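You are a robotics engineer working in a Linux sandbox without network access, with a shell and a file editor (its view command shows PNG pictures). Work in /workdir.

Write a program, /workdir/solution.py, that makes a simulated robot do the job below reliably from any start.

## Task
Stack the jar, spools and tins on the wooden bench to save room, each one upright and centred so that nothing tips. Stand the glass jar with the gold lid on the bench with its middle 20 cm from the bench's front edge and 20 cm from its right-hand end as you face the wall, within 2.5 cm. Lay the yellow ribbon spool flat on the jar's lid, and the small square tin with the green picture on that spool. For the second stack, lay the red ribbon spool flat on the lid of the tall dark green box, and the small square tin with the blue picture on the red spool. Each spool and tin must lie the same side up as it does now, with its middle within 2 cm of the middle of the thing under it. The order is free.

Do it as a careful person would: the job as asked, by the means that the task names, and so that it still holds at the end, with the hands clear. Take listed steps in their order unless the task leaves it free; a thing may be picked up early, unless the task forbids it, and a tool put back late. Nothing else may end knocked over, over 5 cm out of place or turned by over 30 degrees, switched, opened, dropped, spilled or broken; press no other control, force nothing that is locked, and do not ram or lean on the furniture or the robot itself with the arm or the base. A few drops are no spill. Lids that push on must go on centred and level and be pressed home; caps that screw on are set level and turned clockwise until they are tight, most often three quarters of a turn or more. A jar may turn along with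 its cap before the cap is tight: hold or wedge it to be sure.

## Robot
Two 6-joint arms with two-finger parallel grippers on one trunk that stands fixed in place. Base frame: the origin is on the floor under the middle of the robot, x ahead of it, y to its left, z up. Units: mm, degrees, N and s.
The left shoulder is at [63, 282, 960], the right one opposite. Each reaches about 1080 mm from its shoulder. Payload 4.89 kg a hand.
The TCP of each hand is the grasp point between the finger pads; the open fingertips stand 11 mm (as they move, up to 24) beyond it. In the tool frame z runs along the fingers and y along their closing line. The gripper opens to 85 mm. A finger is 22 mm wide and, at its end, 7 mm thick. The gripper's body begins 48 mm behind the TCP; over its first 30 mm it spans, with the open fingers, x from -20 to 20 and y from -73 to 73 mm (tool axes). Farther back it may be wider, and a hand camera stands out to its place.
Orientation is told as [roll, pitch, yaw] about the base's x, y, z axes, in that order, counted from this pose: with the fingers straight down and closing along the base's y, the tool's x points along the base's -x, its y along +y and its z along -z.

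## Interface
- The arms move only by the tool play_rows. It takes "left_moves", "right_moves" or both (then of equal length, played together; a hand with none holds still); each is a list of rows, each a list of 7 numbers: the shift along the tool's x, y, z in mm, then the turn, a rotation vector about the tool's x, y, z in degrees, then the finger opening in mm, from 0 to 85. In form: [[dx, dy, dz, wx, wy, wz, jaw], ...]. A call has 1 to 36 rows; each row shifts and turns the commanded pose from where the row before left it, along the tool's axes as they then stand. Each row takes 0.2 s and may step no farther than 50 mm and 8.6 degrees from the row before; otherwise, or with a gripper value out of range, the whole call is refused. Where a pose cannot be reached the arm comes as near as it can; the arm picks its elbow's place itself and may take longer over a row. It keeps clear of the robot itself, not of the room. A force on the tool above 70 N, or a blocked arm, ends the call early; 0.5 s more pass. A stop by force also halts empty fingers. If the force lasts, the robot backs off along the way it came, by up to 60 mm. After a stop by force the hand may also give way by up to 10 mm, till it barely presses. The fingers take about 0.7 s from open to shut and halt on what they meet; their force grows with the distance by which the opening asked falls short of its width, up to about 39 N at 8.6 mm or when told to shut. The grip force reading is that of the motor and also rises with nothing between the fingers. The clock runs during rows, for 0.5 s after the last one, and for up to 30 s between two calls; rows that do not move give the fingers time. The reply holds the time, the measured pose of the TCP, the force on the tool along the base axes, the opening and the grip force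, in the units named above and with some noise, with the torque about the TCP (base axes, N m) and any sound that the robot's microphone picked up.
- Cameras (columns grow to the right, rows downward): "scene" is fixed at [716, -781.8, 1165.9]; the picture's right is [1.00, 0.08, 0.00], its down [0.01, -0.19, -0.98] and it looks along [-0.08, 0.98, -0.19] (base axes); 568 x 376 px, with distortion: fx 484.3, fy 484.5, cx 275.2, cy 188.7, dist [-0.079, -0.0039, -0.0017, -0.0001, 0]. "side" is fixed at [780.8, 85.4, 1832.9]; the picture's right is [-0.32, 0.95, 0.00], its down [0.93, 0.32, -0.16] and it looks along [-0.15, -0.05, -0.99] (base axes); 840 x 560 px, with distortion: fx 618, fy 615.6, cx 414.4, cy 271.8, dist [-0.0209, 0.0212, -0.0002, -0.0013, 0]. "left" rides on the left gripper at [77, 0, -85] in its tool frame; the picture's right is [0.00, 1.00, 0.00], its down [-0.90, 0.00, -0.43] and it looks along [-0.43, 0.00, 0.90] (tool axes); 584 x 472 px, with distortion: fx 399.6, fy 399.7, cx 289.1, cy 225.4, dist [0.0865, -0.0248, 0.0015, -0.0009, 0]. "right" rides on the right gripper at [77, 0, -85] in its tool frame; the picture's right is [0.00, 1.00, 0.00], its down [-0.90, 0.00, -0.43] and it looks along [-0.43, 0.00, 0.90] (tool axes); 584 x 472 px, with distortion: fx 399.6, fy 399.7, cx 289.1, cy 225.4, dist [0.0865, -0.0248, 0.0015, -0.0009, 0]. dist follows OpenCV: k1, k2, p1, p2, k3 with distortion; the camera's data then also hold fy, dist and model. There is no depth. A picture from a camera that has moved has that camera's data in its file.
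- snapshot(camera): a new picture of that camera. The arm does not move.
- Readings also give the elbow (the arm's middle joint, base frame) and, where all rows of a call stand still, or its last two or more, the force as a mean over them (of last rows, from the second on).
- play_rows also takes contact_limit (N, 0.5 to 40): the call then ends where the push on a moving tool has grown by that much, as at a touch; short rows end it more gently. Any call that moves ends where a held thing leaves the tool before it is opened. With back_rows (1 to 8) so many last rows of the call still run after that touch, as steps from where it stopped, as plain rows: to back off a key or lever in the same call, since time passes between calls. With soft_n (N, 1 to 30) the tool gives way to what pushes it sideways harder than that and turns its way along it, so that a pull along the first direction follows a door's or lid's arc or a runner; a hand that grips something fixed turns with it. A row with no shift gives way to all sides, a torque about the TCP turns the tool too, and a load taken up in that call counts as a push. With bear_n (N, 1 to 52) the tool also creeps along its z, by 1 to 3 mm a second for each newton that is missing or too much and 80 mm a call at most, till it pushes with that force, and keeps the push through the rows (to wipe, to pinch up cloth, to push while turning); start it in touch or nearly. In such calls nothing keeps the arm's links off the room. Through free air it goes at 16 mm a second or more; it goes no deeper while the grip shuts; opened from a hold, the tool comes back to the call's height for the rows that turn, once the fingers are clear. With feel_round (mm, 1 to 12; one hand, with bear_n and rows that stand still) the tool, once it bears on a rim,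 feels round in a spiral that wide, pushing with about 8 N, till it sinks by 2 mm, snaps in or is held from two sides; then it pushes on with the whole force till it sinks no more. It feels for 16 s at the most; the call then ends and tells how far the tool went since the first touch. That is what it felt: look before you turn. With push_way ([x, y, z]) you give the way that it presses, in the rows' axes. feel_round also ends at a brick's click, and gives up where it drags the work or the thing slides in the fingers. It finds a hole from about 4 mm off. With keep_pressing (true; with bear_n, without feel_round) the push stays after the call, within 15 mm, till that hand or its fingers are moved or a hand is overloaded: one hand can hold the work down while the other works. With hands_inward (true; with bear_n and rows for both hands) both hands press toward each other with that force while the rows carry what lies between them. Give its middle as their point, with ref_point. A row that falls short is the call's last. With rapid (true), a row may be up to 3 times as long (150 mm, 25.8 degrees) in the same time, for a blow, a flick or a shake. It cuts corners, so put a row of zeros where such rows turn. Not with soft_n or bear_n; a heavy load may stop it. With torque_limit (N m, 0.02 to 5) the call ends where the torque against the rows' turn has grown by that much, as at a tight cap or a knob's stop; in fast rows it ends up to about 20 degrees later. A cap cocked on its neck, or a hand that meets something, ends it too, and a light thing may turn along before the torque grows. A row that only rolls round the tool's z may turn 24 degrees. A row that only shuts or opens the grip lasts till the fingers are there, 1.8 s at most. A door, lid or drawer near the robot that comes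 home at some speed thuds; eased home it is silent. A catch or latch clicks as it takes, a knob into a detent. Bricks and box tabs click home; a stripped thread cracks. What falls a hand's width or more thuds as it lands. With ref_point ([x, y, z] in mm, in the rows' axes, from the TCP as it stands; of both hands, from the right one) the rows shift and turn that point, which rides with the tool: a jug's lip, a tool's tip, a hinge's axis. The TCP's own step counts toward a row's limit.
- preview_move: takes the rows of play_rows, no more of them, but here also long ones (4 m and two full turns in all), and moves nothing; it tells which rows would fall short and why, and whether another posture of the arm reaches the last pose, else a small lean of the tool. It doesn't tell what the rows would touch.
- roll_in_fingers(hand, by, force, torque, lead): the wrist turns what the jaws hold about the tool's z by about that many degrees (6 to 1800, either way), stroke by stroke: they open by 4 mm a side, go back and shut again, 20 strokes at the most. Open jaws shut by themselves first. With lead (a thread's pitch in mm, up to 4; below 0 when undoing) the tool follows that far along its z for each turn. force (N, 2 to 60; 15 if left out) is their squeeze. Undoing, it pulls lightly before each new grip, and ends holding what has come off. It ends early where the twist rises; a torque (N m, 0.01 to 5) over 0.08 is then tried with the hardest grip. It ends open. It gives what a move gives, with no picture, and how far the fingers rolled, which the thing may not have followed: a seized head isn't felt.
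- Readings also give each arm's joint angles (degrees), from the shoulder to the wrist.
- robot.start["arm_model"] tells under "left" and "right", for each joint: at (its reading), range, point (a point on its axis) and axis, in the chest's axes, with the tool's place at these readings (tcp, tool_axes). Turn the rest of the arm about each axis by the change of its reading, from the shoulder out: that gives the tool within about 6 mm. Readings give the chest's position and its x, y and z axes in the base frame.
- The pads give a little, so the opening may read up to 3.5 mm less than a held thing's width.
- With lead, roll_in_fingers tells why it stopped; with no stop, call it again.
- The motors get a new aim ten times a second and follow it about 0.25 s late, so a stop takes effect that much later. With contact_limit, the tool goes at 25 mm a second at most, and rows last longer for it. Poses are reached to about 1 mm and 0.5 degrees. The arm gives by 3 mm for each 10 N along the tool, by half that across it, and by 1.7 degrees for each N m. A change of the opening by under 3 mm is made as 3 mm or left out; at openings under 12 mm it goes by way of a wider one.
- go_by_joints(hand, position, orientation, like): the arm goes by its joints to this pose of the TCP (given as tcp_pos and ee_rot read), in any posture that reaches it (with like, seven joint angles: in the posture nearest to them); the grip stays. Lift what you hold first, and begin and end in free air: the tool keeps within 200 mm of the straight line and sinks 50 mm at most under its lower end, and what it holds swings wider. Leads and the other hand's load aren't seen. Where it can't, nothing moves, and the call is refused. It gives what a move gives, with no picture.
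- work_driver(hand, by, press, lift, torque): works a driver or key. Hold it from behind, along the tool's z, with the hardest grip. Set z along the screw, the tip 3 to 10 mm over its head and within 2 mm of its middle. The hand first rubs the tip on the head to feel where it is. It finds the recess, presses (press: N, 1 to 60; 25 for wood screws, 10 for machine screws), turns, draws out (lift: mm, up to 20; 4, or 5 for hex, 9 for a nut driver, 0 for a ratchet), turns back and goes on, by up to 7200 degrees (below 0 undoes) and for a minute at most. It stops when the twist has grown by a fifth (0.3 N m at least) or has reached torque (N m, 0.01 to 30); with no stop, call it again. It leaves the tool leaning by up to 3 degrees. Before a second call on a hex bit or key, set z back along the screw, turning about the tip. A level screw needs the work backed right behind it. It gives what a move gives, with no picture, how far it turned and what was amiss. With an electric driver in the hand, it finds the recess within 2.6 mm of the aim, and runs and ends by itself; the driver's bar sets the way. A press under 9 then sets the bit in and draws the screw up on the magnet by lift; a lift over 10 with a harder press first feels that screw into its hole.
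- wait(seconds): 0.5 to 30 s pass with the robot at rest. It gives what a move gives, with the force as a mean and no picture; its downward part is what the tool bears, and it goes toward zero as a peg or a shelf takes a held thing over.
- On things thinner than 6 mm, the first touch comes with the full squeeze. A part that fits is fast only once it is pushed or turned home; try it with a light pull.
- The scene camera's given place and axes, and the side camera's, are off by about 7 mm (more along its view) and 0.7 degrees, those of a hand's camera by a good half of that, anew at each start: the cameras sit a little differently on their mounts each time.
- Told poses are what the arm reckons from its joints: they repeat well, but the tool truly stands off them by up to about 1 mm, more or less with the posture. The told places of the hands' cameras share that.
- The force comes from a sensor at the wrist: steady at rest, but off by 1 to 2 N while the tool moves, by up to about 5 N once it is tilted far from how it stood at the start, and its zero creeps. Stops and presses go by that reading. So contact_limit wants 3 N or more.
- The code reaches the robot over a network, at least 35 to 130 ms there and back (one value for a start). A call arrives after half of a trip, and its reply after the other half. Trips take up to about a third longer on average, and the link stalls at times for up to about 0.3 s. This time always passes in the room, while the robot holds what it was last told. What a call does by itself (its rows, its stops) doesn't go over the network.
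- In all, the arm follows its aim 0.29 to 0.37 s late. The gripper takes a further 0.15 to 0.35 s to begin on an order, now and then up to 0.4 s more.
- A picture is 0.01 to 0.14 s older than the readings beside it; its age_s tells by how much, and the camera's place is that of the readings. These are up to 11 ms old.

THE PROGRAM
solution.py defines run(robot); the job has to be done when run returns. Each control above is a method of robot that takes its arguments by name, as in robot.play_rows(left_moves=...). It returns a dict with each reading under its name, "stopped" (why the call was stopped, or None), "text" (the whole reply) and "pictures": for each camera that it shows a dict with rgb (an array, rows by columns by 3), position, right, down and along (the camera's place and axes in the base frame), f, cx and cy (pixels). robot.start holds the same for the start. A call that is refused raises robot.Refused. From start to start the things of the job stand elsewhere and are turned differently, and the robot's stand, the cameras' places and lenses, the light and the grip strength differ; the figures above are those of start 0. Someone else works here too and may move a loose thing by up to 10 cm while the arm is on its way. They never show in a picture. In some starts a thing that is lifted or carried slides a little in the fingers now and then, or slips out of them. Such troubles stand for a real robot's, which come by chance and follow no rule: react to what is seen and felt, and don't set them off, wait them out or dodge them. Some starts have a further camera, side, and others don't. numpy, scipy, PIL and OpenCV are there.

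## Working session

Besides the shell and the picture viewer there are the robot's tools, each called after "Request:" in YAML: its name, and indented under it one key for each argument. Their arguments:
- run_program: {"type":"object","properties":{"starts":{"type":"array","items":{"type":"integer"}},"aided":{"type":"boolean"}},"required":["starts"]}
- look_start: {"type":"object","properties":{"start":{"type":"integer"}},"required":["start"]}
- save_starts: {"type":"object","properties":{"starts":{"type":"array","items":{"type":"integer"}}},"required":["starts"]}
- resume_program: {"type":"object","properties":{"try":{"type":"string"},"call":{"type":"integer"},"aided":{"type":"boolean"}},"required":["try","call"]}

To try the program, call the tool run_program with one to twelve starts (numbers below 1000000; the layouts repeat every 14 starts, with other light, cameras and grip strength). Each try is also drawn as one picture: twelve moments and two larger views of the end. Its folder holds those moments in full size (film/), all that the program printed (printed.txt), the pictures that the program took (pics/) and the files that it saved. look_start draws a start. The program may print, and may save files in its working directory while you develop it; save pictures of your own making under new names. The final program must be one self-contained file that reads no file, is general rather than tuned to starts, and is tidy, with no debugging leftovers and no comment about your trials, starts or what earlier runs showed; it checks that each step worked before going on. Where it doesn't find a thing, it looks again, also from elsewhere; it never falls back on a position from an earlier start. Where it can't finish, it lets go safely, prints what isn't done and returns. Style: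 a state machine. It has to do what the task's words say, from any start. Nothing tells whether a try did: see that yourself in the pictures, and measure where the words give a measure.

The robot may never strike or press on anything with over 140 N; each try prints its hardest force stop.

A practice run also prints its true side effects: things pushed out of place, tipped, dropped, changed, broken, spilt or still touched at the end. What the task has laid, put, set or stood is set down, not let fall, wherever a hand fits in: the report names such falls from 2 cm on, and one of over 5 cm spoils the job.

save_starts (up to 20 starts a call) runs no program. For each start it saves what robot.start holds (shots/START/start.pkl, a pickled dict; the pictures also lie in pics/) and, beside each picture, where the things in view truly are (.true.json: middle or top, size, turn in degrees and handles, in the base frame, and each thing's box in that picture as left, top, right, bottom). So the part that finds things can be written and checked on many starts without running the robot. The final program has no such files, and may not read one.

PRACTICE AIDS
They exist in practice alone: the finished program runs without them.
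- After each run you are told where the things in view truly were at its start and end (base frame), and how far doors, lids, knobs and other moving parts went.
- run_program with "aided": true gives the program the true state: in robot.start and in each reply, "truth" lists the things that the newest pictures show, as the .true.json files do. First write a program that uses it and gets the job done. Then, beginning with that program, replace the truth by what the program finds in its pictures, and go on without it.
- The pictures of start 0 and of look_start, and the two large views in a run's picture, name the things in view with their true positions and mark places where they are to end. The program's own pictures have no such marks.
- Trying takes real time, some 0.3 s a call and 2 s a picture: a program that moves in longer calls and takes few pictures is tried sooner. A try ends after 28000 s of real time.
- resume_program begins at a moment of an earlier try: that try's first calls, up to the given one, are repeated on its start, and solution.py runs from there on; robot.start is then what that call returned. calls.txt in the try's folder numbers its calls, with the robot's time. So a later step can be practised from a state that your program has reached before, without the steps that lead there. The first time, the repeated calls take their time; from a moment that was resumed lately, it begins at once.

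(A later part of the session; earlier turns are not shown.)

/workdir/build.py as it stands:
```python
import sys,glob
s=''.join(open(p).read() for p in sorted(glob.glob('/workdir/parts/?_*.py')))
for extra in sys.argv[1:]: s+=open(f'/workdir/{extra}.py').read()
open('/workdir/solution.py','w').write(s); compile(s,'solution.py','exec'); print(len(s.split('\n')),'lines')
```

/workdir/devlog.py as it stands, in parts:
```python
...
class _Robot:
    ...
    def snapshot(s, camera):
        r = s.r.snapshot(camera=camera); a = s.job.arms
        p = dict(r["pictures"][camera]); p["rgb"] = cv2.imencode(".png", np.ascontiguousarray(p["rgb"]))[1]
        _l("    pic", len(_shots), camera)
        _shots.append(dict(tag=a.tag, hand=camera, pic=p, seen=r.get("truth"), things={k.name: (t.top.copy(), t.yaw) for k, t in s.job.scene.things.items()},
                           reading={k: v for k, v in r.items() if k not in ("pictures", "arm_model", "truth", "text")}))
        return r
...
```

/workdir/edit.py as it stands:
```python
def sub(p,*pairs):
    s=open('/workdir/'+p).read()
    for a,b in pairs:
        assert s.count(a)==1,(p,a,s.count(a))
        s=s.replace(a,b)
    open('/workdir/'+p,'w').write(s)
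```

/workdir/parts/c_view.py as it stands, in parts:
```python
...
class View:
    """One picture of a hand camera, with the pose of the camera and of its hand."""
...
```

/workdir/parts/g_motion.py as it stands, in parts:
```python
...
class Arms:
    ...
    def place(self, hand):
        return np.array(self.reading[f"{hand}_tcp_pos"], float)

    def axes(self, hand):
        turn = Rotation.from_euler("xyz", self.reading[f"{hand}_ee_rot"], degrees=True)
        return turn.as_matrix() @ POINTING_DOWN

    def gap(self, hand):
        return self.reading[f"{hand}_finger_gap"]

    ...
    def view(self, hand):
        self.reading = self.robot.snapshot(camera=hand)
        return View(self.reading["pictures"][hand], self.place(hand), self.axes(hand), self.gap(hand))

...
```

Request:
run_program:
  starts: [112,113,114,115,116,117,118,119,120,121,122,123]
  aided: true

```text
start 112: the program crashed; ended at 2 s after 2 calls; force stops 0; side effects: none; picture: runs/008_start112/film.png
truly, at the start (base frame, mm): tack jar middle [743.0, 86.0, 894.0], turned 61.0 degrees; wrapping bench top [1015.0, 370.0, 850.0], turned 180.0 degrees; ribbon spool middle [852.0, 32.0, 864.0], turned -177.0 degrees; pill box middle [798.0, -55.0, 855.0], turned 1.0 degrees; ribbon spool middle [662.0, 183.0, 864.0], turned -6.0 degrees; candle box lid middle [870.0, 170.0, 949.0], turned 180.0 degrees; pill box middle [766.0, 210.0, 855.0], turned 171.0 degrees; ribbon spool middle [720.0, 400.0, 864.0], turned 180.0 degrees; blue pill box lid middle [766.0, 210.0, 863.0], turned to -0.0 degrees (shut 0.0, open 115.0); lid middle [743.0, 86.0, 934.0], turned 61.0 degrees; green pill box lid middle [798.0, -55.0, 865.0], turned to -0.0 degrees (shut 0.0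, open 115.0); spare tack middle [738.0, 103.0, 861.0], turned 64.0 degrees; spare tack middle [727.0, 95.0, 861.0], turned 95.0 degrees
truly, at the end (base frame, mm): tack jar middle [743.0, 86.0, 894.0], turned 61.0 degrees; wrapping bench top [1015.0, 370.0, 850.0], turned 180.0 degrees; ribbon spool middle [852.0, 32.0, 864.0], turned -177.0 degrees; pill box middle [798.0, -55.0, 855.0], turned 1.0 degrees; ribbon spool middle [662.0, 183.0, 864.0], turned -6.0 degrees; candle box lid middle [870.0, 170.0, 949.0], turned 180.0 degrees; pill box middle [766.0, 210.0, 855.0], turned 171.0 degrees; lid middle [743.0, 86.0, 934.0], turned 61.0 degrees; ribbon spool middle [720.0, 400.0, 864.0], turned 180.0 degrees; green pill box lid middle [798.0, -55.0, 865.0], turned to -0.0 degrees (shut 0.0, open 115.0); spare tack middle [736.0, 86.0, 861.0], turned -79.0 degrees; spare tack middle [759.0, 77.0, 861.0], turned -29.0 degrees; spare tack middle [727.0, 95.0, 861.0], turned 95.0 degrees; spare tack middle [750.0, 85.0, 861.0], turned -141.0 degrees; spare tack middle [744.0, 93.0, 861.0], turned -110.0 degrees; spare tack middle [761.0, 91.0, 861.0], turned 2.0 degrees
truly, parts that move: blue pill box lid turns from 0 (shut) to 115 (open) degrees: -0 at the start, -0 to -0 on the way, -0 at the end; green pill box lid turns from 0 (shut) to 115 (open) degrees: -0 at the start, -0 to -0 on the way, -0 at the end
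CRASH ~~~~~~~~~^^^^^^
  File "solution.py", line 1120, in view
    return View(self.reading["pictures"][hand], self.place(hand), self.axes(hand), self.gap(hand))
                                                ~~~~~~~~~~^^^^^^
  File "solution.py", line 1103, in place
    return np.array(self.reading[f"{hand}_tcp_pos"], float)
                    ~~~~~~~~~~~~^^^^^^^^^^^^^^^^^^^
KeyError: 'left_tcp_pos'

Traceback (most recent call last):
  File "solution.py", line 1710, in run
    builtins.print(f"t={job.arms.reading['time_s']}", *_events)
                        ~~~~~~~~~~~~~~~~^^^^^^^^^^
KeyError: 'time_s'

start 113: the program crashed; ended at 3 s after 2 calls; force stops 0; side effects: none; picture: runs/008_start113/film.png
truly, at the start (base frame, mm): tack jar middle [750.0, 100.0, 894.0], turned -180.0 degrees; wrapping bench top [1015.0, 370.0, 850.0], turned -180.0 degrees; ribbon spool middle [763.0, -93.0, 864.0], turned -90.0 degrees; pill box middle [843.0, 32.0, 855.0], turned 141.0 degrees; ribbon spool middle [876.0, 401.0, 864.0], turned 11.0 degrees; candle box lid middle [870.0, 170.0, 949.0], turned -180.0 degrees; pill box middle [773.0, 308.0, 855.0], turned -26.0 degrees; lid middle [750.0, 100.0, 934.0], turned 180.0 degrees; ribbon spool middle [720.0, 400.0, 864.0], turned -180.0 degrees; blue pill box lid middle [773.0, 308.0, 863.0], turned to -0.0 degrees (shut 0.0, open 115.0); spare tack middle [743.0, 97.0, 861.0], turned 9.0 degrees; spare tack middle [737.0, 87.0, 861.0], turned -177.0 degrees; spare tack middle [757.0, 103.0, 861.0], turned 71.0 degrees; spare tack middle [763.0, 113.0, 861.0], turned -53.0 degrees; spare tack middle [753.0, 93.0, 861.0], turned 40.0 degrees; spare tack middle [750.0, 82.0, 861.0], turned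 -146.0 degrees
truly, at the end (base frame, mm): tack jar middle [750.0, 100.0, 894.0], turned -180.0 degrees; wrapping bench top [1015.0, 370.0, 850.0], turned -180.0 degrees; ribbon spool middle [763.0, -93.0, 864.0], turned -90.0 degrees; pill box middle [843.0, 32.0, 855.0], turned 141.0 degrees; ribbon spool middle [876.0, 401.0, 864.0], turned 11.0 degrees; candle box lid middle [870.0, 170.0, 949.0], turned -180.0 degrees; pill box middle [773.0, 308.0, 855.0], turned -26.0 degrees; lid middle [750.0, 100.0, 934.0], turned 180.0 degrees; ribbon spool middle [720.0, 400.0, 864.0], turned -180.0 degrees; blue pill box lid middle [773.0, 308.0, 863.0], turned to -0.0 degrees (shut 0.0, open 115.0); spare tack middle [737.0, 87.0, 861.0], turned -177.0 degrees; spare tack middle [750.0, 82.0, 861.0], turned -146.0 degrees; green pill box lid middle [843.0, 32.0, 865.0], turned to -0.0 degrees (shut 0.0, open 115.0); spare tack middle [763.0, 87.0, 861.0], turned -115.0 degrees; spare tack middle [743.0, 97.0, 861.0], turned 9.0 degrees; spare tack middle [753.0, 93.0, 861.0], turned 40.0 degrees
truly, parts that move: blue pill box lid turns from 0 (shut) to 115 (open) degrees: -0 at the start, -0 to -0 on the way, -0 at the end; green pill box lid turns from 0 (shut) to 115 (open) degrees: -0 at the start, -0 to -0 on the way, -0 at the end
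CRASH ~~~~~~~~~^^^^^^
  File "solution.py", line 1120, in view
    return View(self.reading["pictures"][hand], self.place(hand), self.axes(hand), self.gap(hand))
                                                ~~~~~~~~~~^^^^^^
  File "solution.py", line 1103, in place
    return np.array(self.reading[f"{hand}_tcp_pos"], float)
                    ~~~~~~~~~~~~^^^^^^^^^^^^^^^^^^^
KeyError: 'left_tcp_pos'

Traceback (most recent call last):
  File "solution.py", line 1710, in run
    builtins.print(f"t={job.arms.reading['time_s']}", *_events)
                        ~~~~~~~~~~~~~~~~^^^^^^^^^^
KeyError: 'time_s'

start 114: the program crashed; ended at 2 s after 2 calls; force stops 0; side effects: none; picture: runs/008_start114/film.png
truly, at the start (base frame, mm): tack jar middle [750.0, 100.0, 894.0], turned -180.0 degrees; wrapping bench top [1015.0, 370.0, 850.0], turned -180.0 degrees; ribbon spool middle [735.0, -123.0, 864.0], turned 3.0 degrees; pill box middle [840.0, 84.0, 855.0], turned -117.0 degrees; ribbon spool middle [715.0, 495.0, 864.0], turned 72.0 degrees; candle box lid middle [870.0, 170.0, 949.0], turned -180.0 degrees; pill box middle [859.0, 289.0, 855.0], turned 69.0 degrees; ribbon spool middle [720.0, 400.0, 864.0], turned -180.0 degrees; blue pill box lid middle [859.0, 289.0, 863.0], turned to -0.0 degrees (shut 0.0, open 115.0); lid middle [750.0, 100.0, 934.0], turned 180.0 degrees; ring middle [950.0, 510.0, 852.0], turned -180.0 degrees; shoe hammer middle [976.0, 345.0, 888.0], turned -80.0 degrees; spare tack middle [737.0, 87.0, 861.0], turned -177.0 degrees; spare tack middle [750.0, 82.0, 861.0], turned -146.0 degrees; spare tack middle [743.0, 97.0, 861.0], turned 9.0 degrees; spare tack middle [753.0, 93.0, 861.0], turned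 40.0 degrees
truly, at the end (base frame, mm): tack jar middle [750.0, 100.0, 894.0], turned -180.0 degrees; wrapping bench top [1015.0, 370.0, 850.0], turned -180.0 degrees; ribbon spool middle [735.0, -123.0, 864.0], turned 3.0 degrees; pill box middle [840.0, 84.0, 855.0], turned -117.0 degrees; ribbon spool middle [715.0, 495.0, 864.0], turned 72.0 degrees; candle box lid middle [870.0, 170.0, 949.0], turned -180.0 degrees; pill box middle [859.0, 289.0, 855.0], turned 69.0 degrees; lid middle [750.0, 100.0, 934.0], turned 180.0 degrees; ribbon spool middle [720.0, 400.0, 864.0], turned -180.0 degrees; spare tack middle [737.0, 87.0, 861.0], turned -177.0 degrees; spare tack middle [750.0, 82.0, 861.0], turned -146.0 degrees; spare tack middle [763.0, 87.0, 861.0], turned -115.0 degrees; spare tack middle [743.0, 97.0, 861.0], turned 9.0 degrees; spare tack middle [753.0, 93.0, 861.0], turned 40.0 degrees; spare tack middle [747.0, 107.0, 861.0], turned -22.0 degrees; spare tack middle [757.0, 103.0, 861.0], turned 71.0 degrees
truly, parts that move: blue pill box lid turns from 0 (shut) to 115 (open) degrees: -0 at the start, -0 to -0 on the way, -0 at the end
CRASH ~~~~~~~~~^^^^^^
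  File "solution.py", line 1120, in view
    return View(self.reading["pictures"][hand], self.place(hand), self.axes(hand), self.gap(hand))
                                                ~~~~~~~~~~^^^^^^
  File "solution.py", line 1103, in place
    return np.array(self.reading[f"{hand}_tcp_pos"], float)
                    ~~~~~~~~~~~~^^^^^^^^^^^^^^^^^^^
KeyError: 'left_tcp_pos'

Traceback (most recent call last):
  File "solution.py", line 1710, in run
    builtins.print(f"t={job.arms.reading['time_s']}", *_events)
                        ~~~~~~~~~~~~~~~~^^^^^^^^^^
KeyError: 'time_s'

start 115: the program crashed; ended at 3 s after 2 calls; force stops 0; side effects: none; picture: runs/008_start115/film.png
truly, at the start (base frame, mm): tack jar middle [750.0, 50.0, 894.0], turned 180.0 degrees; wrapping bench top [1015.0, 320.0, 850.0], turned 180.0 degrees; ribbon spool middle [750.0, -92.0, 864.0], turned -111.0 degrees; pill box middle [851.0, 14.0, 855.0], turned 39.0 degrees; ribbon spool middle [854.0, 368.0, 864.0], turned -31.0 degrees; candle box lid middle [870.0, 120.0, 949.0], turned 180.0 degrees; pill box middle [806.0, 203.0, 855.0], turned 106.0 degrees; lid middle [750.0, 50.0, 934.0], turned 180.0 degrees; ribbon spool middle [720.0, 350.0, 864.0], turned 180.0 degrees; spare tack middle [737.0, 37.0, 861.0], turned -177.0 degrees; blue pill box lid middle [806.0, 203.0, 863.0], turned to -0.0 degrees (shut 0.0, open 115.0); spare tack middle [743.0, 47.0, 861.0], turned 9.0 degrees; spare tack middle [763.0, 63.0, 861.0], turned -53.0 degrees; spare tack middle [757.0, 53.0, 861.0], turned 71.0 degrees; candle box middle [870.0, 120.0, 902.0], turned 180.0 degrees
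truly, at the end (base frame, mm): tack jar middle [750.0, 50.0, 894.0], turned 180.0 degrees; wrapping bench top [1015.0, 320.0, 850.0], turned 180.0 degrees; ribbon spool middle [750.0, -92.0, 864.0], turned -111.0 degrees; pill box middle [851.0, 14.0, 855.0], turned 39.0 degrees; ribbon spool middle [854.0, 368.0, 864.0], turned -31.0 degrees; candle box lid middle [870.0, 120.0, 949.0], turned 180.0 degrees; pill box middle [806.0, 203.0, 855.0], turned 106.0 degrees; lid middle [750.0, 50.0, 934.0], turned 180.0 degrees; ribbon spool middle [720.0, 350.0, 864.0], turned 180.0 degrees; spare tack middle [737.0, 37.0, 861.0], turned -177.0 degrees; spare tack middle [750.0, 31.0, 861.0], turned -146.0 degrees; spare tack middle [743.0, 47.0, 861.0], turned 9.0 degrees; spare tack middle [753.0, 43.0, 861.0], turned 40.0 degrees; spare tack middle [763.0, 37.0, 861.0], turned -115.0 degrees; spare tack middle [747.0, 56.0, 861.0], turned -22.0 degrees; spare tack middle [757.0, 53.0, 861.0], turned 71.0 degrees
truly, parts that move: blue pill box lid turns from 0 (shut) to 115 (open) degrees: -0 at the start, -0 to -0 on the way, -0 at the end; green pill box lid turns from 0 (shut) to 115 (open) degrees: -0 at the start, -0 to -0 on the way, -0 at the end
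CRASH ~~~~~~~~~^^^^^^
  File "solution.py", line 1120, in view
    return View(self.reading["pictures"][hand], self.place(hand), self.axes(hand), self.gap(hand))
                                                ~~~~~~~~~~^^^^^^
  File "solution.py", line 1103, in place
    return np.array(self.reading[f"{hand}_tcp_pos"], float)
                    ~~~~~~~~~~~~^^^^^^^^^^^^^^^^^^^
KeyError: 'left_tcp_pos'

Traceback (most recent call last):
  File "solution.py", line 1710, in run
    builtins.print(f"t={job.arms.reading['time_s']}", *_events)
                        ~~~~~~~~~~~~~~~~^^^^^^^^^^
KeyError: 'time_s'

start 116: the program crashed; ended at 3 s after 2 calls; force stops 0; side effects: none; picture: runs/008_start116/film.png
truly, at the start (base frame, mm): tack jar middle [774.0, 3.0, 894.0], turned 92.0 degrees; wrapping bench top [1015.0, 270.0, 850.0], turned 180.0 degrees; ribbon spool middle [736.0, -226.0, 864.0], turned 112.0 degrees; pill box middle [843.0, -97.0, 855.0], turned -15.0 degrees; ribbon spool middle [772.0, 123.0, 864.0], turned 2.0 degrees; candle box lid middle [870.0, 70.0, 949.0], turned 180.0 degrees; pill box middle [873.0, 149.0, 855.0], turned 134.0 degrees; lid middle [774.0, 3.0, 934.0], turned 92.0 degrees; ribbon spool middle [720.0, 300.0, 864.0], turned 180.0 degrees; spare tack middle [760.0, 15.0, 861.0], turned 95.0 degrees; spare tack middle [756.0, 2.0, 861.0], turned 126.0 degrees; spare tack middle [773.0, 21.0, 861.0], turned 64.0 degrees; spare tack middle [771.0, 9.0, 861.0], turned -79.0 degrees; spare tack middle [767.0, 0.0, 861.0], turned -48.0 degrees; spare tack middle [761.0, -11.0, 861.0], turned 157.0 degrees; spare tack middle [781.0, 6.0, 861.0], turned -110.0 degrees
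truly, at the end (base frame, mm): tack jar middle [774.0, 3.0, 894.0], turned 92.0 degrees; wrapping bench top [1015.0, 270.0, 850.0], turned 180.0 degrees; ribbon spool middle [736.0, -226.0, 864.0], turned 112.0 degrees; pill box middle [843.0, -97.0, 855.0], turned -15.0 degrees; ribbon spool middle [772.0, 123.0, 864.0], turned 2.0 degrees; candle box lid middle [870.0, 70.0, 949.0], turned 180.0 degrees; pill box middle [873.0, 149.0, 855.0], turned 134.0 degrees; lid middle [774.0, 3.0, 934.0], turned 92.0 degrees; spare tack middle [761.0, -11.0, 861.0], turned 157.0 degrees; spare tack middle [756.0, 2.0, 861.0], turned 126.0 degrees; spare tack middle [775.0, -16.0, 861.0], turned -172.0 degrees; spare tack middle [767.0, 0.0, 861.0], turned -48.0 degrees; ribbon spool middle [720.0, 300.0, 864.0], turned 180.0 degrees; spare tack middle [777.0, -4.0, 861.0], turned -17.0 degrees; spare tack middle [760.0, 15.0, 861.0], turned 95.0 degrees; spare tack middle [771.0, 9.0, 861.0], turned -79.0 degrees
truly, parts that move: green pill box lid turns from 0 (shut) to 115 (open) degrees: -0 at the start, -0 to -0 on the way, -0 at the end
CRASH ~~~~~~~~~^^^^^^
  File "solution.py", line 1120, in view
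    return View(self.reading["pictures"][hand], self.place(hand), self.axes(hand), self.gap(hand))
                                                ~~~~~~~~~~^^^^^^
  File "solution.py", line 1103, in place
    return np.array(self.reading[f"{hand}_tcp_pos"], float)
                    ~~~~~~~~~~~~^^^^^^^^^^^^^^^^^^^
KeyError: 'left_tcp_pos'

Traceback (most recent call last):
  File "solution.py", line 1710, in run
    builtins.print(f"t={job.arms.reading['time_s']}", *_events)
                        ~~~~~~~~~~~~~~~~^^^^^^^^^^
KeyError: 'time_s'

start 117: the program crashed; ended at 3 s after 2 calls; force stops 0; side effects: none; picture: runs/008_start117/film.png
truly, at the start (base frame, mm): tack jar middle [774.0, 50.0, 894.0], turned 33.0 degrees; wrapping bench top [1015.0, 320.0, 850.0], turned 180.0 degrees; ribbon spool middle [674.0, -59.0, 864.0], turned -132.0 degrees; pill box middle [825.0, -174.0, 855.0], turned -163.0 degrees; ribbon spool middle [672.0, 170.0, 864.0], turned 36.0 degrees; candle box lid middle [870.0, 120.0, 949.0], turned 180.0 degrees; pill box middle [851.0, 316.0, 855.0], turned 174.0 degrees; lid middle [774.0, 50.0, 934.0], turned 33.0 degrees; ribbon spool middle [720.0, 350.0, 864.0], turned 180.0 degrees; spare tack middle [756.0, 53.0, 861.0], turned 98.0 degrees; spare tack middle [764.0, 65.0, 861.0], turned 67.0 degrees; spare tack middle [759.0, 40.0, 861.0], turned 129.0 degrees; spare tack middle [768.0, 54.0, 861.0], turned -107.0 degrees; spare tack middle [778.0, 68.0, 861.0], turned 36.0 degrees; spare tack middle [770.0, 44.0, 861.0], turned -76.0 degrees; spare tack middle [778.0, 56.0, 861.0], turned -138.0 degrees
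truly, at the end (base frame, mm): tack jar middle [774.0, 50.0, 894.0], turned 33.0 degrees; wrapping bench top [1015.0, 320.0, 850.0], turned 180.0 degrees; ribbon spool middle [674.0, -59.0, 864.0], turned -132.0 degrees; pill box middle [825.0, -174.0, 855.0], turned -163.0 degrees; ribbon spool middle [672.0, 170.0, 864.0], turned 36.0 degrees; candle box lid middle [870.0, 120.0, 949.0], turned 180.0 degrees; pill box middle [851.0, 316.0, 855.0], turned 174.0 degrees; lid middle [774.0, 50.0, 934.0], turned 33.0 degrees; ribbon spool middle [720.0, 350.0, 864.0], turned 180.0 degrees; green pill box lid middle [825.0, -174.0, 865.0], turned to -0.0 degrees (shut 0.0, open 115.0); spare tack middle [778.0, 56.0, 861.0], turned -138.0 degrees; spare tack middle [792.0, 46.0, 861.0], turned -26.0 degrees; spare tack middle [778.0, 68.0, 861.0], turned 36.0 degrees; blue pill box lid middle [851.0, 316.0, 863.0], turned to -0.0 degrees (shut 0.0, open 115.0); candle box middle [870.0, 120.0, 902.0], turned 180.0 degrees
truly, parts that move: green pill box lid turns from 0 (shut) to 115 (open) degrees: -0 at the start, -0 to -0 on the way, -0 at the end; blue pill box lid turns from 0 (shut) to 115 (open) degrees: -0 at the start, -0 to -0 on the way, -0 at the end
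CRASH ~~~~~~~~~^^^^^^
  File "solution.py", line 1120, in view
    return View(self.reading["pictures"][hand], self.place(hand), self.axes(hand), self.gap(hand))
                                                ~~~~~~~~~~^^^^^^
  File "solution.py", line 1103, in place
    return np.array(self.reading[f"{hand}_tcp_pos"], float)
                    ~~~~~~~~~~~~^^^^^^^^^^^^^^^^^^^
KeyError: 'left_tcp_pos'

Traceback (most recent call last):
  File "solution.py", line 1710, in run
    builtins.print(f"t={job.arms.reading['time_s']}", *_events)
                        ~~~~~~~~~~~~~~~~^^^^^^^^^^
KeyError: 'time_s'

start 118: the program crashed; ended at 2 s after 2 calls; force stops 0; side effects: none; picture: runs/008_start118/film.png
truly, at the start (base frame, mm): tack jar middle [800.0, 100.0, 894.0], turned -180.0 degrees; ribbon spool middle [708.0, 59.0, 864.0], turned -70.0 degrees; pill box middle [893.0, -101.0, 855.0], turned -90.0 degrees; ribbon spool middle [712.0, 194.0, 864.0], turned 79.0 degrees; candle box lid middle [920.0, 170.0, 949.0], turned -180.0 degrees; pill box middle [839.0, 311.0, 855.0], turned -18.0 degrees; lid middle [800.0, 100.0, 934.0], turned 180.0 degrees; ribbon spool middle [770.0, 400.0, 864.0], turned -180.0 degrees
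truly, at the end (base frame, mm): tack jar middle [800.0, 100.0, 894.0], turned -180.0 degrees; ribbon spool middle [708.0, 59.0, 864.0], turned -70.0 degrees; pill box middle [893.0, -101.0, 855.0], turned -90.0 degrees; ribbon spool middle [712.0, 194.0, 864.0], turned 79.0 degrees; candle box lid middle [920.0, 170.0, 949.0], turned -180.0 degrees; pill box middle [839.0, 311.0, 855.0], turned -18.0 degrees; lid middle [800.0, 100.0, 934.0], turned 180.0 degrees; ribbon spool middle [770.0, 400.0, 864.0], turned -180.0 degrees; green pill box lid middle [893.0, -101.0, 865.0], turned to -0.0 degrees (shut 0.0, open 115.0); spare tack middle [787.0, 87.0, 861.0], turned -177.0 degrees; spare tack middle [800.0, 82.0, 861.0], turned -146.0 degrees; blue pill box lid middle [839.0, 311.0, 863.0], turned to -0.0 degrees (shut 0.0, open 115.0); spare tack middle [793.0, 97.0, 861.0], turned 9.0 degrees; spare tack middle [803.0, 93.0, 861.0], turned 40.0 degrees; spare tack middle [813.0, 87.0, 861.0], turned -115.0 degrees; spare tack middle [797.0, 107.0, 861.0], turned -22.0 degrees
truly, parts that move: green pill box lid turns from 0 (shut) to 115 (open) degrees: -0 at the start, -0 to -0 on the way, -0 at the end; blue pill box lid turns from 0 (shut) to 115 (open) degrees: -0 at the start, -0 to -0 on the way, -0 at the end
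CRASH ~~~~~~~~~^^^^^^
  File "solution.py", line 1120, in view
    return View(self.reading["pictures"][hand], self.place(hand), self.axes(hand), self.gap(hand))
                                                ~~~~~~~~~~^^^^^^
  File "solution.py", line 1103, in place
    return np.array(self.reading[f"{hand}_tcp_pos"], float)
                    ~~~~~~~~~~~~^^^^^^^^^^^^^^^^^^^
KeyError: 'left_tcp_pos'

Traceback (most recent call last):
  File "solution.py", line 1710, in run
    builtins.print(f"t={job.arms.reading['time_s']}", *_events)
                        ~~~~~~~~~~~~~~~~^^^^^^^^^^
KeyError: 'time_s'

start 119: the program crashed; ended at 3 s after 2 calls; force stops 0; side effects: none; picture: runs/008_start119/film.png
truly, at the start (base frame, mm): tack jar middle [750.0, 50.0, 894.0], turned -180.0 degrees; wrapping bench top [1015.0, 320.0, 850.0], turned -180.0 degrees; ribbon spool middle [684.0, -131.0, 864.0], turned 43.0 degrees; pill box middle [850.0, -122.0, 855.0], turned -153.0 degrees; ribbon spool middle [702.0, 173.0, 864.0], turned -172.0 degrees; candle box lid middle [870.0, 120.0, 949.0], turned -180.0 degrees; pill box middle [806.0, 273.0, 855.0], turned -88.0 degrees; lid middle [750.0, 50.0, 934.0], turned 180.0 degrees; ribbon spool middle [720.0, 350.0, 864.0], turned -180.0 degrees; blue pill box lid middle [806.0, 273.0, 863.0], turned to -0.0 degrees (shut 0.0, open 115.0); green pill box lid middle [850.0, -122.0, 865.0], turned to -0.0 degrees (shut 0.0, open 115.0); candle box middle [870.0, 120.0, 902.0], turned -180.0 degrees
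truly, at the end (base frame, mm): tack jar middle [750.0, 50.0, 894.0], turned -180.0 degrees; wrapping bench top [1015.0, 320.0, 850.0], turned -180.0 degrees; ribbon spool middle [684.0, -131.0, 864.0], turned 43.0 degrees; pill box middle [850.0, -122.0, 855.0], turned -153.0 degrees; ribbon spool middle [702.0, 173.0, 864.0], turned -172.0 degrees; candle box lid middle [870.0, 120.0, 949.0], turned -180.0 degrees; pill box middle [806.0, 273.0, 855.0], turned -88.0 degrees; lid middle [750.0, 50.0, 934.0], turned 180.0 degrees; ribbon spool middle [720.0, 350.0, 864.0], turned -180.0 degrees; spare tack middle [737.0, 37.0, 861.0], turned -177.0 degrees; spare tack middle [750.0, 32.0, 861.0], turned -146.0 degrees; spare tack middle [743.0, 47.0, 861.0], turned 9.0 degrees; spare tack middle [753.0, 43.0, 861.0], turned 40.0 degrees; spare tack middle [763.0, 37.0, 861.0], turned -115.0 degrees; green pill box lid middle [850.0, -122.0, 865.0], turned to -0.0 degrees (shut 0.0, open 115.0); spare tack middle [747.0, 57.0, 861.0], turned -22.0 degrees
truly, parts that move: blue pill box lid turns from 0 (shut) to 115 (open) degrees: -0 at the start, -0 to -0 on the way, -0 at the end; green pill box lid turns from 0 (shut) to 115 (open) degrees: -0 at the start, -0 to -0 on the way, -0 at the end
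CRASH ~~~~~~~~~^^^^^^
  File "solution.py", line 1120, in view
    return View(self.reading["pictures"][hand], self.place(hand), self.axes(hand), self.gap(hand))
                                                ~~~~~~~~~~^^^^^^
  File "solution.py", line 1103, in place
    return np.array(self.reading[f"{hand}_tcp_pos"], float)
                    ~~~~~~~~~~~~^^^^^^^^^^^^^^^^^^^
KeyError: 'left_tcp_pos'

Traceback (most recent call last):
  File "solution.py", line 1710, in run
    builtins.print(f"t={job.arms.reading['time_s']}", *_events)
                        ~~~~~~~~~~~~~~~~^^^^^^^^^^
KeyError: 'time_s'

start 120: the program crashed; ended at 3 s after 2 calls; force stops 0; side effects: none; picture: runs/008_start120/film.png
truly, at the start (base frame, mm): tack jar middle [734.0, 68.0, 894.0], turned -84.0 degrees; wrapping bench top [1015.0, 320.0, 850.0], turned -180.0 degrees; ribbon spool middle [656.0, -120.0, 864.0], turned -166.0 degrees; pill box middle [841.0, -162.0, 855.0], turned -25.0 degrees; ribbon spool middle [844.0, 3.0, 864.0], turned -145.0 degrees; candle box lid middle [870.0, 120.0, 949.0], turned -180.0 degrees; pill box middle [772.0, 178.0, 855.0], turned 72.0 degrees; lid middle [734.0, 68.0, 934.0], turned -84.0 degrees; ribbon spool middle [720.0, 350.0, 864.0], turned -180.0 degrees; blue pill box lid middle [772.0, 178.0, 863.0], turned to -0.0 degrees (shut 0.0, open 115.0); spare tack middle [746.0, 82.0, 861.0], turned -19.0 degrees; spare tack middle [752.0, 70.0, 861.0], turned -50.0 degrees; spare tack middle [748.0, 56.0, 861.0], turned -81.0 degrees; candle box middle [870.0, 120.0, 902.0], turned -180.0 degrees
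truly, at the end (base frame, mm): tack jar middle [734.0, 68.0, 894.0], turned -84.0 degrees; wrapping bench top [1015.0, 320.0, 850.0], turned -180.0 degrees; ribbon spool middle [656.0, -120.0, 864.0], turned -166.0 degrees; pill box middle [841.0, -162.0, 855.0], turned -25.0 degrees; ribbon spool middle [844.0, 3.0, 864.0], turned -145.0 degrees; candle box lid middle [870.0, 120.0, 949.0], turned -180.0 degrees; pill box middle [772.0, 178.0, 855.0], turned 72.0 degrees; lid middle [734.0, 68.0, 934.0], turned -84.0 degrees; ribbon spool middle [720.0, 350.0, 864.0], turned -180.0 degrees; green pill box lid middle [841.0, -162.0, 865.0], turned to -0.0 degrees (shut 0.0, open 115.0); spare tack middle [748.0, 56.0, 861.0], turned -81.0 degrees; spare tack middle [740.0, 72.0, 861.0], turned 136.0 degrees; spare tack middle [752.0, 70.0, 861.0], turned -50.0 degrees; spare tack middle [732.0, 86.0, 861.0], turned 12.0 degrees; spare tack middle [746.0, 82.0, 861.0], turned -19.0 degrees; candle box middle [870.0, 120.0, 902.0], turned -180.0 degrees
truly, parts that move: blue pill box lid turns from 0 (shut) to 115 (open) degrees: -0 at the start, -0 to -0 on the way, -0 at the end; green pill box lid turns from 0 (shut) to 115 (open) degrees: -0 at the start, -0 to -0 on the way, -0 at the end
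CRASH ~~~~~~~~~^^^^^^
  File "solution.py", line 1120, in view
    return View(self.reading["pictures"][hand], self.place(hand), self.axes(hand), self.gap(hand))
                                                ~~~~~~~~~~^^^^^^
  File "solution.py", line 1103, in place
    return np.array(self.reading[f"{hand}_tcp_pos"], float)
                    ~~~~~~~~~~~~^^^^^^^^^^^^^^^^^^^
KeyError: 'left_tcp_pos'

Traceback (most recent call last):
  File "solution.py", line 1710, in run
    builtins.print(f"t={job.arms.reading['time_s']}", *_events)
                        ~~~~~~~~~~~~~~~~^^^^^^^^^^
KeyError: 'time_s'

start 121: the program crashed; ended at 2 s after 2 calls; force stops 0; side effects: none; picture: runs/008_start121/film.png
truly, at the start (base frame, mm): tack jar middle [750.0, 0.0, 894.0], turned -180.0 degrees; wrapping bench top [1015.0, 270.0, 850.0], turned -180.0 degrees; ribbon spool middle [661.0, -97.0, 864.0], turned 21.0 degrees; pill box middle [851.0, -49.0, 855.0], turned 12.0 degrees; ribbon spool middle [683.0, 93.0, 864.0], turned -18.0 degrees; candle box lid middle [870.0, 70.0, 949.0], turned -180.0 degrees; pill box middle [841.0, 318.0, 855.0], turned 154.0 degrees; ribbon spool middle [720.0, 300.0, 864.0], turned -180.0 degrees; lid middle [750.0, 0.0, 934.0], turned 180.0 degrees
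truly, at the end (base frame, mm): tack jar middle [750.0, 0.0, 894.0], turned -180.0 degrees; wrapping bench top [1015.0, 270.0, 850.0], turned -180.0 degrees; ribbon spool middle [661.0, -97.0, 864.0], turned 21.0 degrees; pill box middle [851.0, -49.0, 855.0], turned 12.0 degrees; ribbon spool middle [683.0, 93.0, 864.0], turned -18.0 degrees; candle box lid middle [870.0, 70.0, 949.0], turned -180.0 degrees; pill box middle [841.0, 318.0, 855.0], turned 154.0 degrees; lid middle [750.0, 0.0, 934.0], turned 180.0 degrees; spare tack middle [737.0, -13.0, 861.0], turned -177.0 degrees; spare tack middle [750.0, -18.0, 861.0], turned -146.0 degrees; spare tack middle [743.0, -3.0, 861.0], turned 9.0 degrees; spare tack middle [753.0, -7.0, 861.0], turned 40.0 degrees; spare tack middle [763.0, -13.0, 861.0], turned -115.0 degrees; spare tack middle [747.0, 7.0, 861.0], turned -22.0 degrees; ribbon spool middle [720.0, 300.0, 864.0], turned -180.0 degrees; green pill box lid middle [851.0, -49.0, 865.0], turned to -0.0 degrees (shut 0.0, open 115.0)
truly, parts that move: green pill box lid turns from 0 (shut) to 115 (open) degrees: -0 at the start, -0 to -0 on the way, -0 at the end
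CRASH ~~~~~~~~~^^^^^^
  File "solution.py", line 1120, in view
    return View(self.reading["pictures"][hand], self.place(hand), self.axes(hand), self.gap(hand))
                                                ~~~~~~~~~~^^^^^^
  File "solution.py", line 1103, in place
    return np.array(self.reading[f"{hand}_tcp_pos"], float)
                    ~~~~~~~~~~~~^^^^^^^^^^^^^^^^^^^
KeyError: 'left_tcp_pos'

Traceback (most recent call last):
  File "solution.py", line 1710, in run
    builtins.print(f"t={job.arms.reading['time_s']}", *_events)
                        ~~~~~~~~~~~~~~~~^^^^^^^^^^
KeyError: 'time_s'

start 122: the program crashed; ended at 3 s after 2 calls; force stops 0; side effects: none; picture: runs/008_start122/film.png
truly, at the start (base frame, mm): tack jar middle [800.0, 50.0, 894.0], turned 180.0 degrees; wrapping bench top [1065.0, 320.0, 850.0], turned 180.0 degrees; ribbon spool middle [791.0, -113.0, 864.0], turned 99.0 degrees; pill box middle [883.0, 24.0, 855.0], turned -159.0 degrees; ribbon spool middle [705.0, 180.0, 864.0], turned -64.0 degrees; candle box lid middle [920.0, 120.0, 949.0], turned 180.0 degrees; pill box middle [909.0, 325.0, 855.0], turned 174.0 degrees; lid middle [800.0, 50.0, 934.0], turned 180.0 degrees; ribbon spool middle [770.0, 350.0, 864.0], turned 180.0 degrees
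truly, at the end (base frame, mm): tack jar middle [800.0, 50.0, 894.0], turned 180.0 degrees; wrapping bench top [1065.0, 320.0, 850.0], turned 180.0 degrees; ribbon spool middle [791.0, -113.0, 864.0], turned 99.0 degrees; pill box middle [883.0, 24.0, 855.0], turned -159.0 degrees; ribbon spool middle [705.0, 180.0, 864.0], turned -64.0 degrees; candle box lid middle [920.0, 120.0, 949.0], turned 180.0 degrees; pill box middle [909.0, 325.0, 855.0], turned 174.0 degrees; lid middle [800.0, 50.0, 934.0], turned 180.0 degrees; ribbon spool middle [770.0, 350.0, 864.0], turned 180.0 degrees; spare tack middle [787.0, 37.0, 861.0], turned -177.0 degrees; spare tack middle [800.0, 31.0, 861.0], turned -146.0 degrees; spare tack middle [793.0, 47.0, 861.0], turned 9.0 degrees; spare tack middle [803.0, 43.0, 861.0], turned 40.0 degrees; spare tack middle [813.0, 37.0, 861.0], turned -115.0 degrees; spare tack middle [807.0, 53.0, 861.0], turned 71.0 degrees; spare tack middle [819.0, 50.0, 861.0], turned -84.0 degrees
truly, parts that move: green pill box lid turns from 0 (shut) to 115 (open) degrees: -0 at the start, -0 to -0 on the way, -0 at the end; blue pill box lid turns from 0 (shut) to 115 (open) degrees: -0 at the start, -0 to -0 on the way, -0 at the end
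CRASH ~~~~~~~~~^^^^^^
  File "solution.py", line 1120, in view
    return View(self.reading["pictures"][hand], self.place(hand), self.axes(hand), self.gap(hand))
                                                ~~~~~~~~~~^^^^^^
  File "solution.py", line 1103, in place
    return np.array(self.reading[f"{hand}_tcp_pos"], float)
                    ~~~~~~~~~~~~^^^^^^^^^^^^^^^^^^^
KeyError: 'left_tcp_pos'

Traceback (most recent call last):
  File "solution.py", line 1710, in run
    builtins.print(f"t={job.arms.reading['time_s']}", *_events)
                        ~~~~~~~~~~~~~~~~^^^^^^^^^^
KeyError: 'time_s'

start 123: the program crashed; ended at 3 s after 2 calls; force stops 0; side effects: none; picture: runs/008_start123/film.png
truly, at the start (base frame, mm): tack jar middle [824.0, -20.0, 894.0], turned 164.0 degrees; wrapping bench top [1015.0, 270.0, 850.0], turned 180.0 degrees; ribbon spool middle [723.0, -205.0, 864.0], turned 170.0 degrees; pill box middle [874.0, -213.0, 855.0], turned 166.0 degrees; ribbon spool middle [662.0, 183.0, 864.0], turned -126.0 degrees; candle box lid middle [870.0, 70.0, 949.0], turned 180.0 degrees; pill box middle [840.0, 139.0, 855.0], turned 94.0 degrees; ribbon spool middle [720.0, 300.0, 864.0], turned 180.0 degrees; lid middle [824.0, -20.0, 934.0], turned 164.0 degrees; blue pill box lid middle [840.0, 139.0, 863.0], turned to -0.0 degrees (shut 0.0, open 115.0); candle box middle [870.0, 70.0, 902.0], turned 180.0 degrees; spare tack middle [806.0, -15.0, 861.0], turned 136.0 degrees; spare tack middle [808.0, -29.0, 861.0], turned 167.0 degrees; spare tack middle [817.0, -21.0, 861.0], turned -7.0 degrees; spare tack middle [823.0, -13.0, 861.0], turned -38.0 degrees; spare tack middle [829.0, -3.0, 861.0],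 turned 74.0 degrees
truly, at the end (base frame, mm): tack jar middle [824.0, -20.0, 894.0], turned 164.0 degrees; wrapping bench top [1015.0, 270.0, 850.0], turned 180.0 degrees; ribbon spool middle [723.0, -205.0, 864.0], turned 170.0 degrees; pill box middle [874.0, -213.0, 855.0], turned 166.0 degrees; ribbon spool middle [662.0, 183.0, 864.0], turned -126.0 degrees; candle box lid middle [870.0, 70.0, 949.0], turned 180.0 degrees; pill box middle [840.0, 139.0, 855.0], turned 94.0 degrees; lid middle [824.0, -20.0, 934.0], turned 164.0 degrees; ribbon spool middle [720.0, 300.0, 864.0], turned 180.0 degrees; spare tack middle [808.0, -29.0, 861.0], turned 167.0 degrees; spare tack middle [819.0, -38.0, 861.0], turned -162.0 degrees; spare tack middle [817.0, -21.0, 861.0], turned -7.0 degrees; spare tack middle [825.0, -28.0, 861.0], turned 24.0 degrees; spare tack middle [833.0, -36.0, 861.0], turned -131.0 degrees; spare tack middle [831.0, -19.0, 861.0], turned 55.0 degrees; spare tack middle [829.0, -3.0, 861.0], turned 74.0 degrees
truly, parts that move: blue pill box lid turns from 0 (shut) to 115 (open) degrees: -0 at the start, -0 to -0 on the way, -0 at the end
CRASH ~~~~~~~~~^^^^^^
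  File "solution.py", line 1120, in view
    return View(self.reading["pictures"][hand], self.place(hand), self.axes(hand), self.gap(hand))
                                                ~~~~~~~~~~^^^^^^
  File "solution.py", line 1103, in place
    return np.array(self.reading[f"{hand}_tcp_pos"], float)
                    ~~~~~~~~~~~~^^^^^^^^^^^^^^^^^^^
KeyError: 'left_tcp_pos'

Traceback (most recent call last):
  File "solution.py", line 1710, in run
    builtins.print(f"t={job.arms.reading['time_s']}", *_events)
                        ~~~~~~~~~~~~~~~~^^^^^^^^^^
KeyError: 'time_s'
```

```bash
cd /workdir && rm -rf runs/008_* && python3 - <<'EOF'
from edit import sub
sub('parts/g_motion.py',('''        self.reading = self.robot.snapshot(camera=hand)
        return View(self.reading["pictures"][hand], self.place(hand), self.axes(hand), self.gap(hand))''','''        picture = self.robot.snapshot(camera=hand)["pictures"][hand]
        return View(picture, self.place(hand), self.axes(hand), self.gap(hand))'''))
sub('devlog.py',("for k, v in r.items() if k not in","for k, v in a.reading.items() if k not in"))
EOF
python3 build.py devlog
```

```text
1712 lines
```

Request:
run_program:
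  starts: [112,113]
  aided: true

```text
start 112: the program ran to its end; ended at 207 s after 93 calls; force stops 0; side effects: none; picture: runs/009_start112/film.png
truly, at the start (base frame, mm): tack jar middle [743.0, 86.0, 894.0], turned 61.0 degrees; wrapping bench top [1015.0, 370.0, 850.0], turned 180.0 degrees; ribbon spool middle [852.0, 32.0, 864.0], turned -177.0 degrees; pill box middle [798.0, -55.0, 855.0], turned 1.0 degrees; ribbon spool middle [662.0, 183.0, 864.0], turned -6.0 degrees; candle box lid middle [870.0, 170.0, 949.0], turned 180.0 degrees; pill box middle [766.0, 210.0, 855.0], turned 171.0 degrees; ribbon spool middle [720.0, 400.0, 864.0], turned 180.0 degrees; blue pill box lid middle [766.0, 210.0, 863.0], turned to -0.0 degrees (shut 0.0, open 115.0); lid middle [743.0, 86.0, 934.0], turned 61.0 degrees; green pill box lid middle [798.0, -55.0, 865.0], turned to -0.0 degrees (shut 0.0, open 115.0); spare tack middle [738.0, 103.0, 861.0], turned 64.0 degrees; spare tack middle [727.0, 95.0, 861.0], turned 95.0 degrees
truly, at the end (base frame, mm): tack jar middle [818.0, -226.0, 894.0], turned 38.0 degrees; wrapping bench top [1015.0, 370.0, 850.0], turned 180.0 degrees; ribbon spool middle [818.0, -226.0, 955.0], turned 167.0 degrees; pill box middle [819.0, -226.0, 975.0], turned 4.0 degrees; ribbon spool middle [870.0, 170.0, 973.0], turned -4.0 degrees; candle box lid middle [870.0, 170.0, 949.0], turned 180.0 degrees; pill box middle [870.0, 170.0, 992.0], turned 172.0 degrees; ribbon spool middle [720.0, 400.0, 864.0], turned 180.0 degrees
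truly, parts that move: blue pill box lid turns from 0 (shut) to 115 (open) degrees: -0 at the start, -0 to -0 on the way, -0 at the end; green pill box lid turns from 0 (shut) to 115 (open) degrees: -0 at the start, -0 to -0 on the way, -0 at the end; pink mirror compact lid turns from 0 (shut) to 115 (open) degrees: -0 at the start, -0 to -0 on the way, -0 at the end; tool drawer slides from 0 (shut) to 360 (open) mm: 0 at the start, 0 to 0 on the way, 0 at the end; brass frame pin slides from 0 (shut) to 8 (open) mm: 0 at the start, 0 to 0 on the way, 0 at the end; hanger plate slides from 0 (shut) to 8 (open) mm: -0 at the start, -0 to -0 on the way, -0 at the end; black nail slides from 0 (shut) to 21 (open) mm: 0 at the start, 0 to 0 on the way, 0 at the end; brass nail slides from 0 (shut) to 15 (open) mm: 0 at the start, 0 to 0 on the way, 0 at the end
t=207.3

start 113: the program ran to its end; ended at 243 s after 107 calls; force stops 0; side effects: none; picture: runs/009_start113/film.png
truly, at the start (base frame, mm): tack jar middle [750.0, 100.0, 894.0], turned -180.0 degrees; wrapping bench top [1015.0, 370.0, 850.0], turned -180.0 degrees; ribbon spool middle [763.0, -93.0, 864.0], turned -90.0 degrees; pill box middle [843.0, 32.0, 855.0], turned 141.0 degrees; ribbon spool middle [876.0, 401.0, 864.0], turned 11.0 degrees; candle box lid middle [870.0, 170.0, 949.0], turned -180.0 degrees; pill box middle [773.0, 308.0, 855.0], turned -26.0 degrees; lid middle [750.0, 100.0, 934.0], turned 180.0 degrees; ribbon spool middle [720.0, 400.0, 864.0], turned -180.0 degrees; blue pill box lid middle [773.0, 308.0, 863.0], turned to -0.0 degrees (shut 0.0, open 115.0); spare tack middle [743.0, 97.0, 861.0], turned 9.0 degrees; spare tack middle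 [737.0, 87.0, 861.0], turned -177.0 degrees; spare tack middle [757.0, 103.0, 861.0], turned 71.0 degrees; spare tack middle [763.0, 113.0, 861.0], turned -53.0 degrees; spare tack middle [753.0, 93.0, 861.0], turned 40.0 degrees; spare tack middle [750.0, 82.0, 861.0], turned -146.0 degrees
truly, at the end (base frame, mm): tack jar middle [816.0, -229.0, 894.0], turned 156.0 degrees; wrapping bench top [1015.0, 370.0, 850.0], turned -180.0 degrees; ribbon spool middle [817.0, -229.0, 955.0], turned -100.0 degrees; pill box middle [821.0, -230.0, 975.0], turned 94.0 degrees; ribbon spool middle [871.0, 171.0, 973.0], turned -6.0 degrees; candle box lid middle [870.0, 170.0, 949.0], turned -180.0 degrees; pill box middle [871.0, 171.0, 992.0], turned -8.0 degrees; ribbon spool middle [720.0, 400.0, 864.0], turned -180.0 degrees
truly, parts that move: blue pill box lid turns from 0 (shut) to 115 (open) degrees: -0 at the start, -0 to 0.1 on the way, -0 at the end; green pill box lid turns from 0 (shut) to 115 (open) degrees: -0 at the start, -0 to -0 on the way, -0 at the end; pink mirror compact lid turns from 0 (shut) to 115 (open) degrees: -0 at the start, -0 to -0 on the way, -0 at the end; tool drawer slides from 0 (shut) to 360 (open) mm: 0 at the start, 0 to 0 on the way, 0 at the end; dowel peg slides from 0 (shut) to 16 (open) mm: 0 at the start, 0 to 0 on the way, 0 at the end; brass tack slides from 0 (shut) to 9 (open) mm: 0 at the start, 0 to 0 on the way, 0 at the end; black nail slides from 0 (shut) to 21 (open) mm: 0 at the start, 0 to 0 on the way, 0 at the end; hanger plate slides from 0 (shut) to 8 (open) mm: -0 at the start, -0 to -0 on the way, -0 at the end
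t=243.2 carry>check_g(blue tin) check_grip>choose(blue tin) search>choose(blue tin)
```

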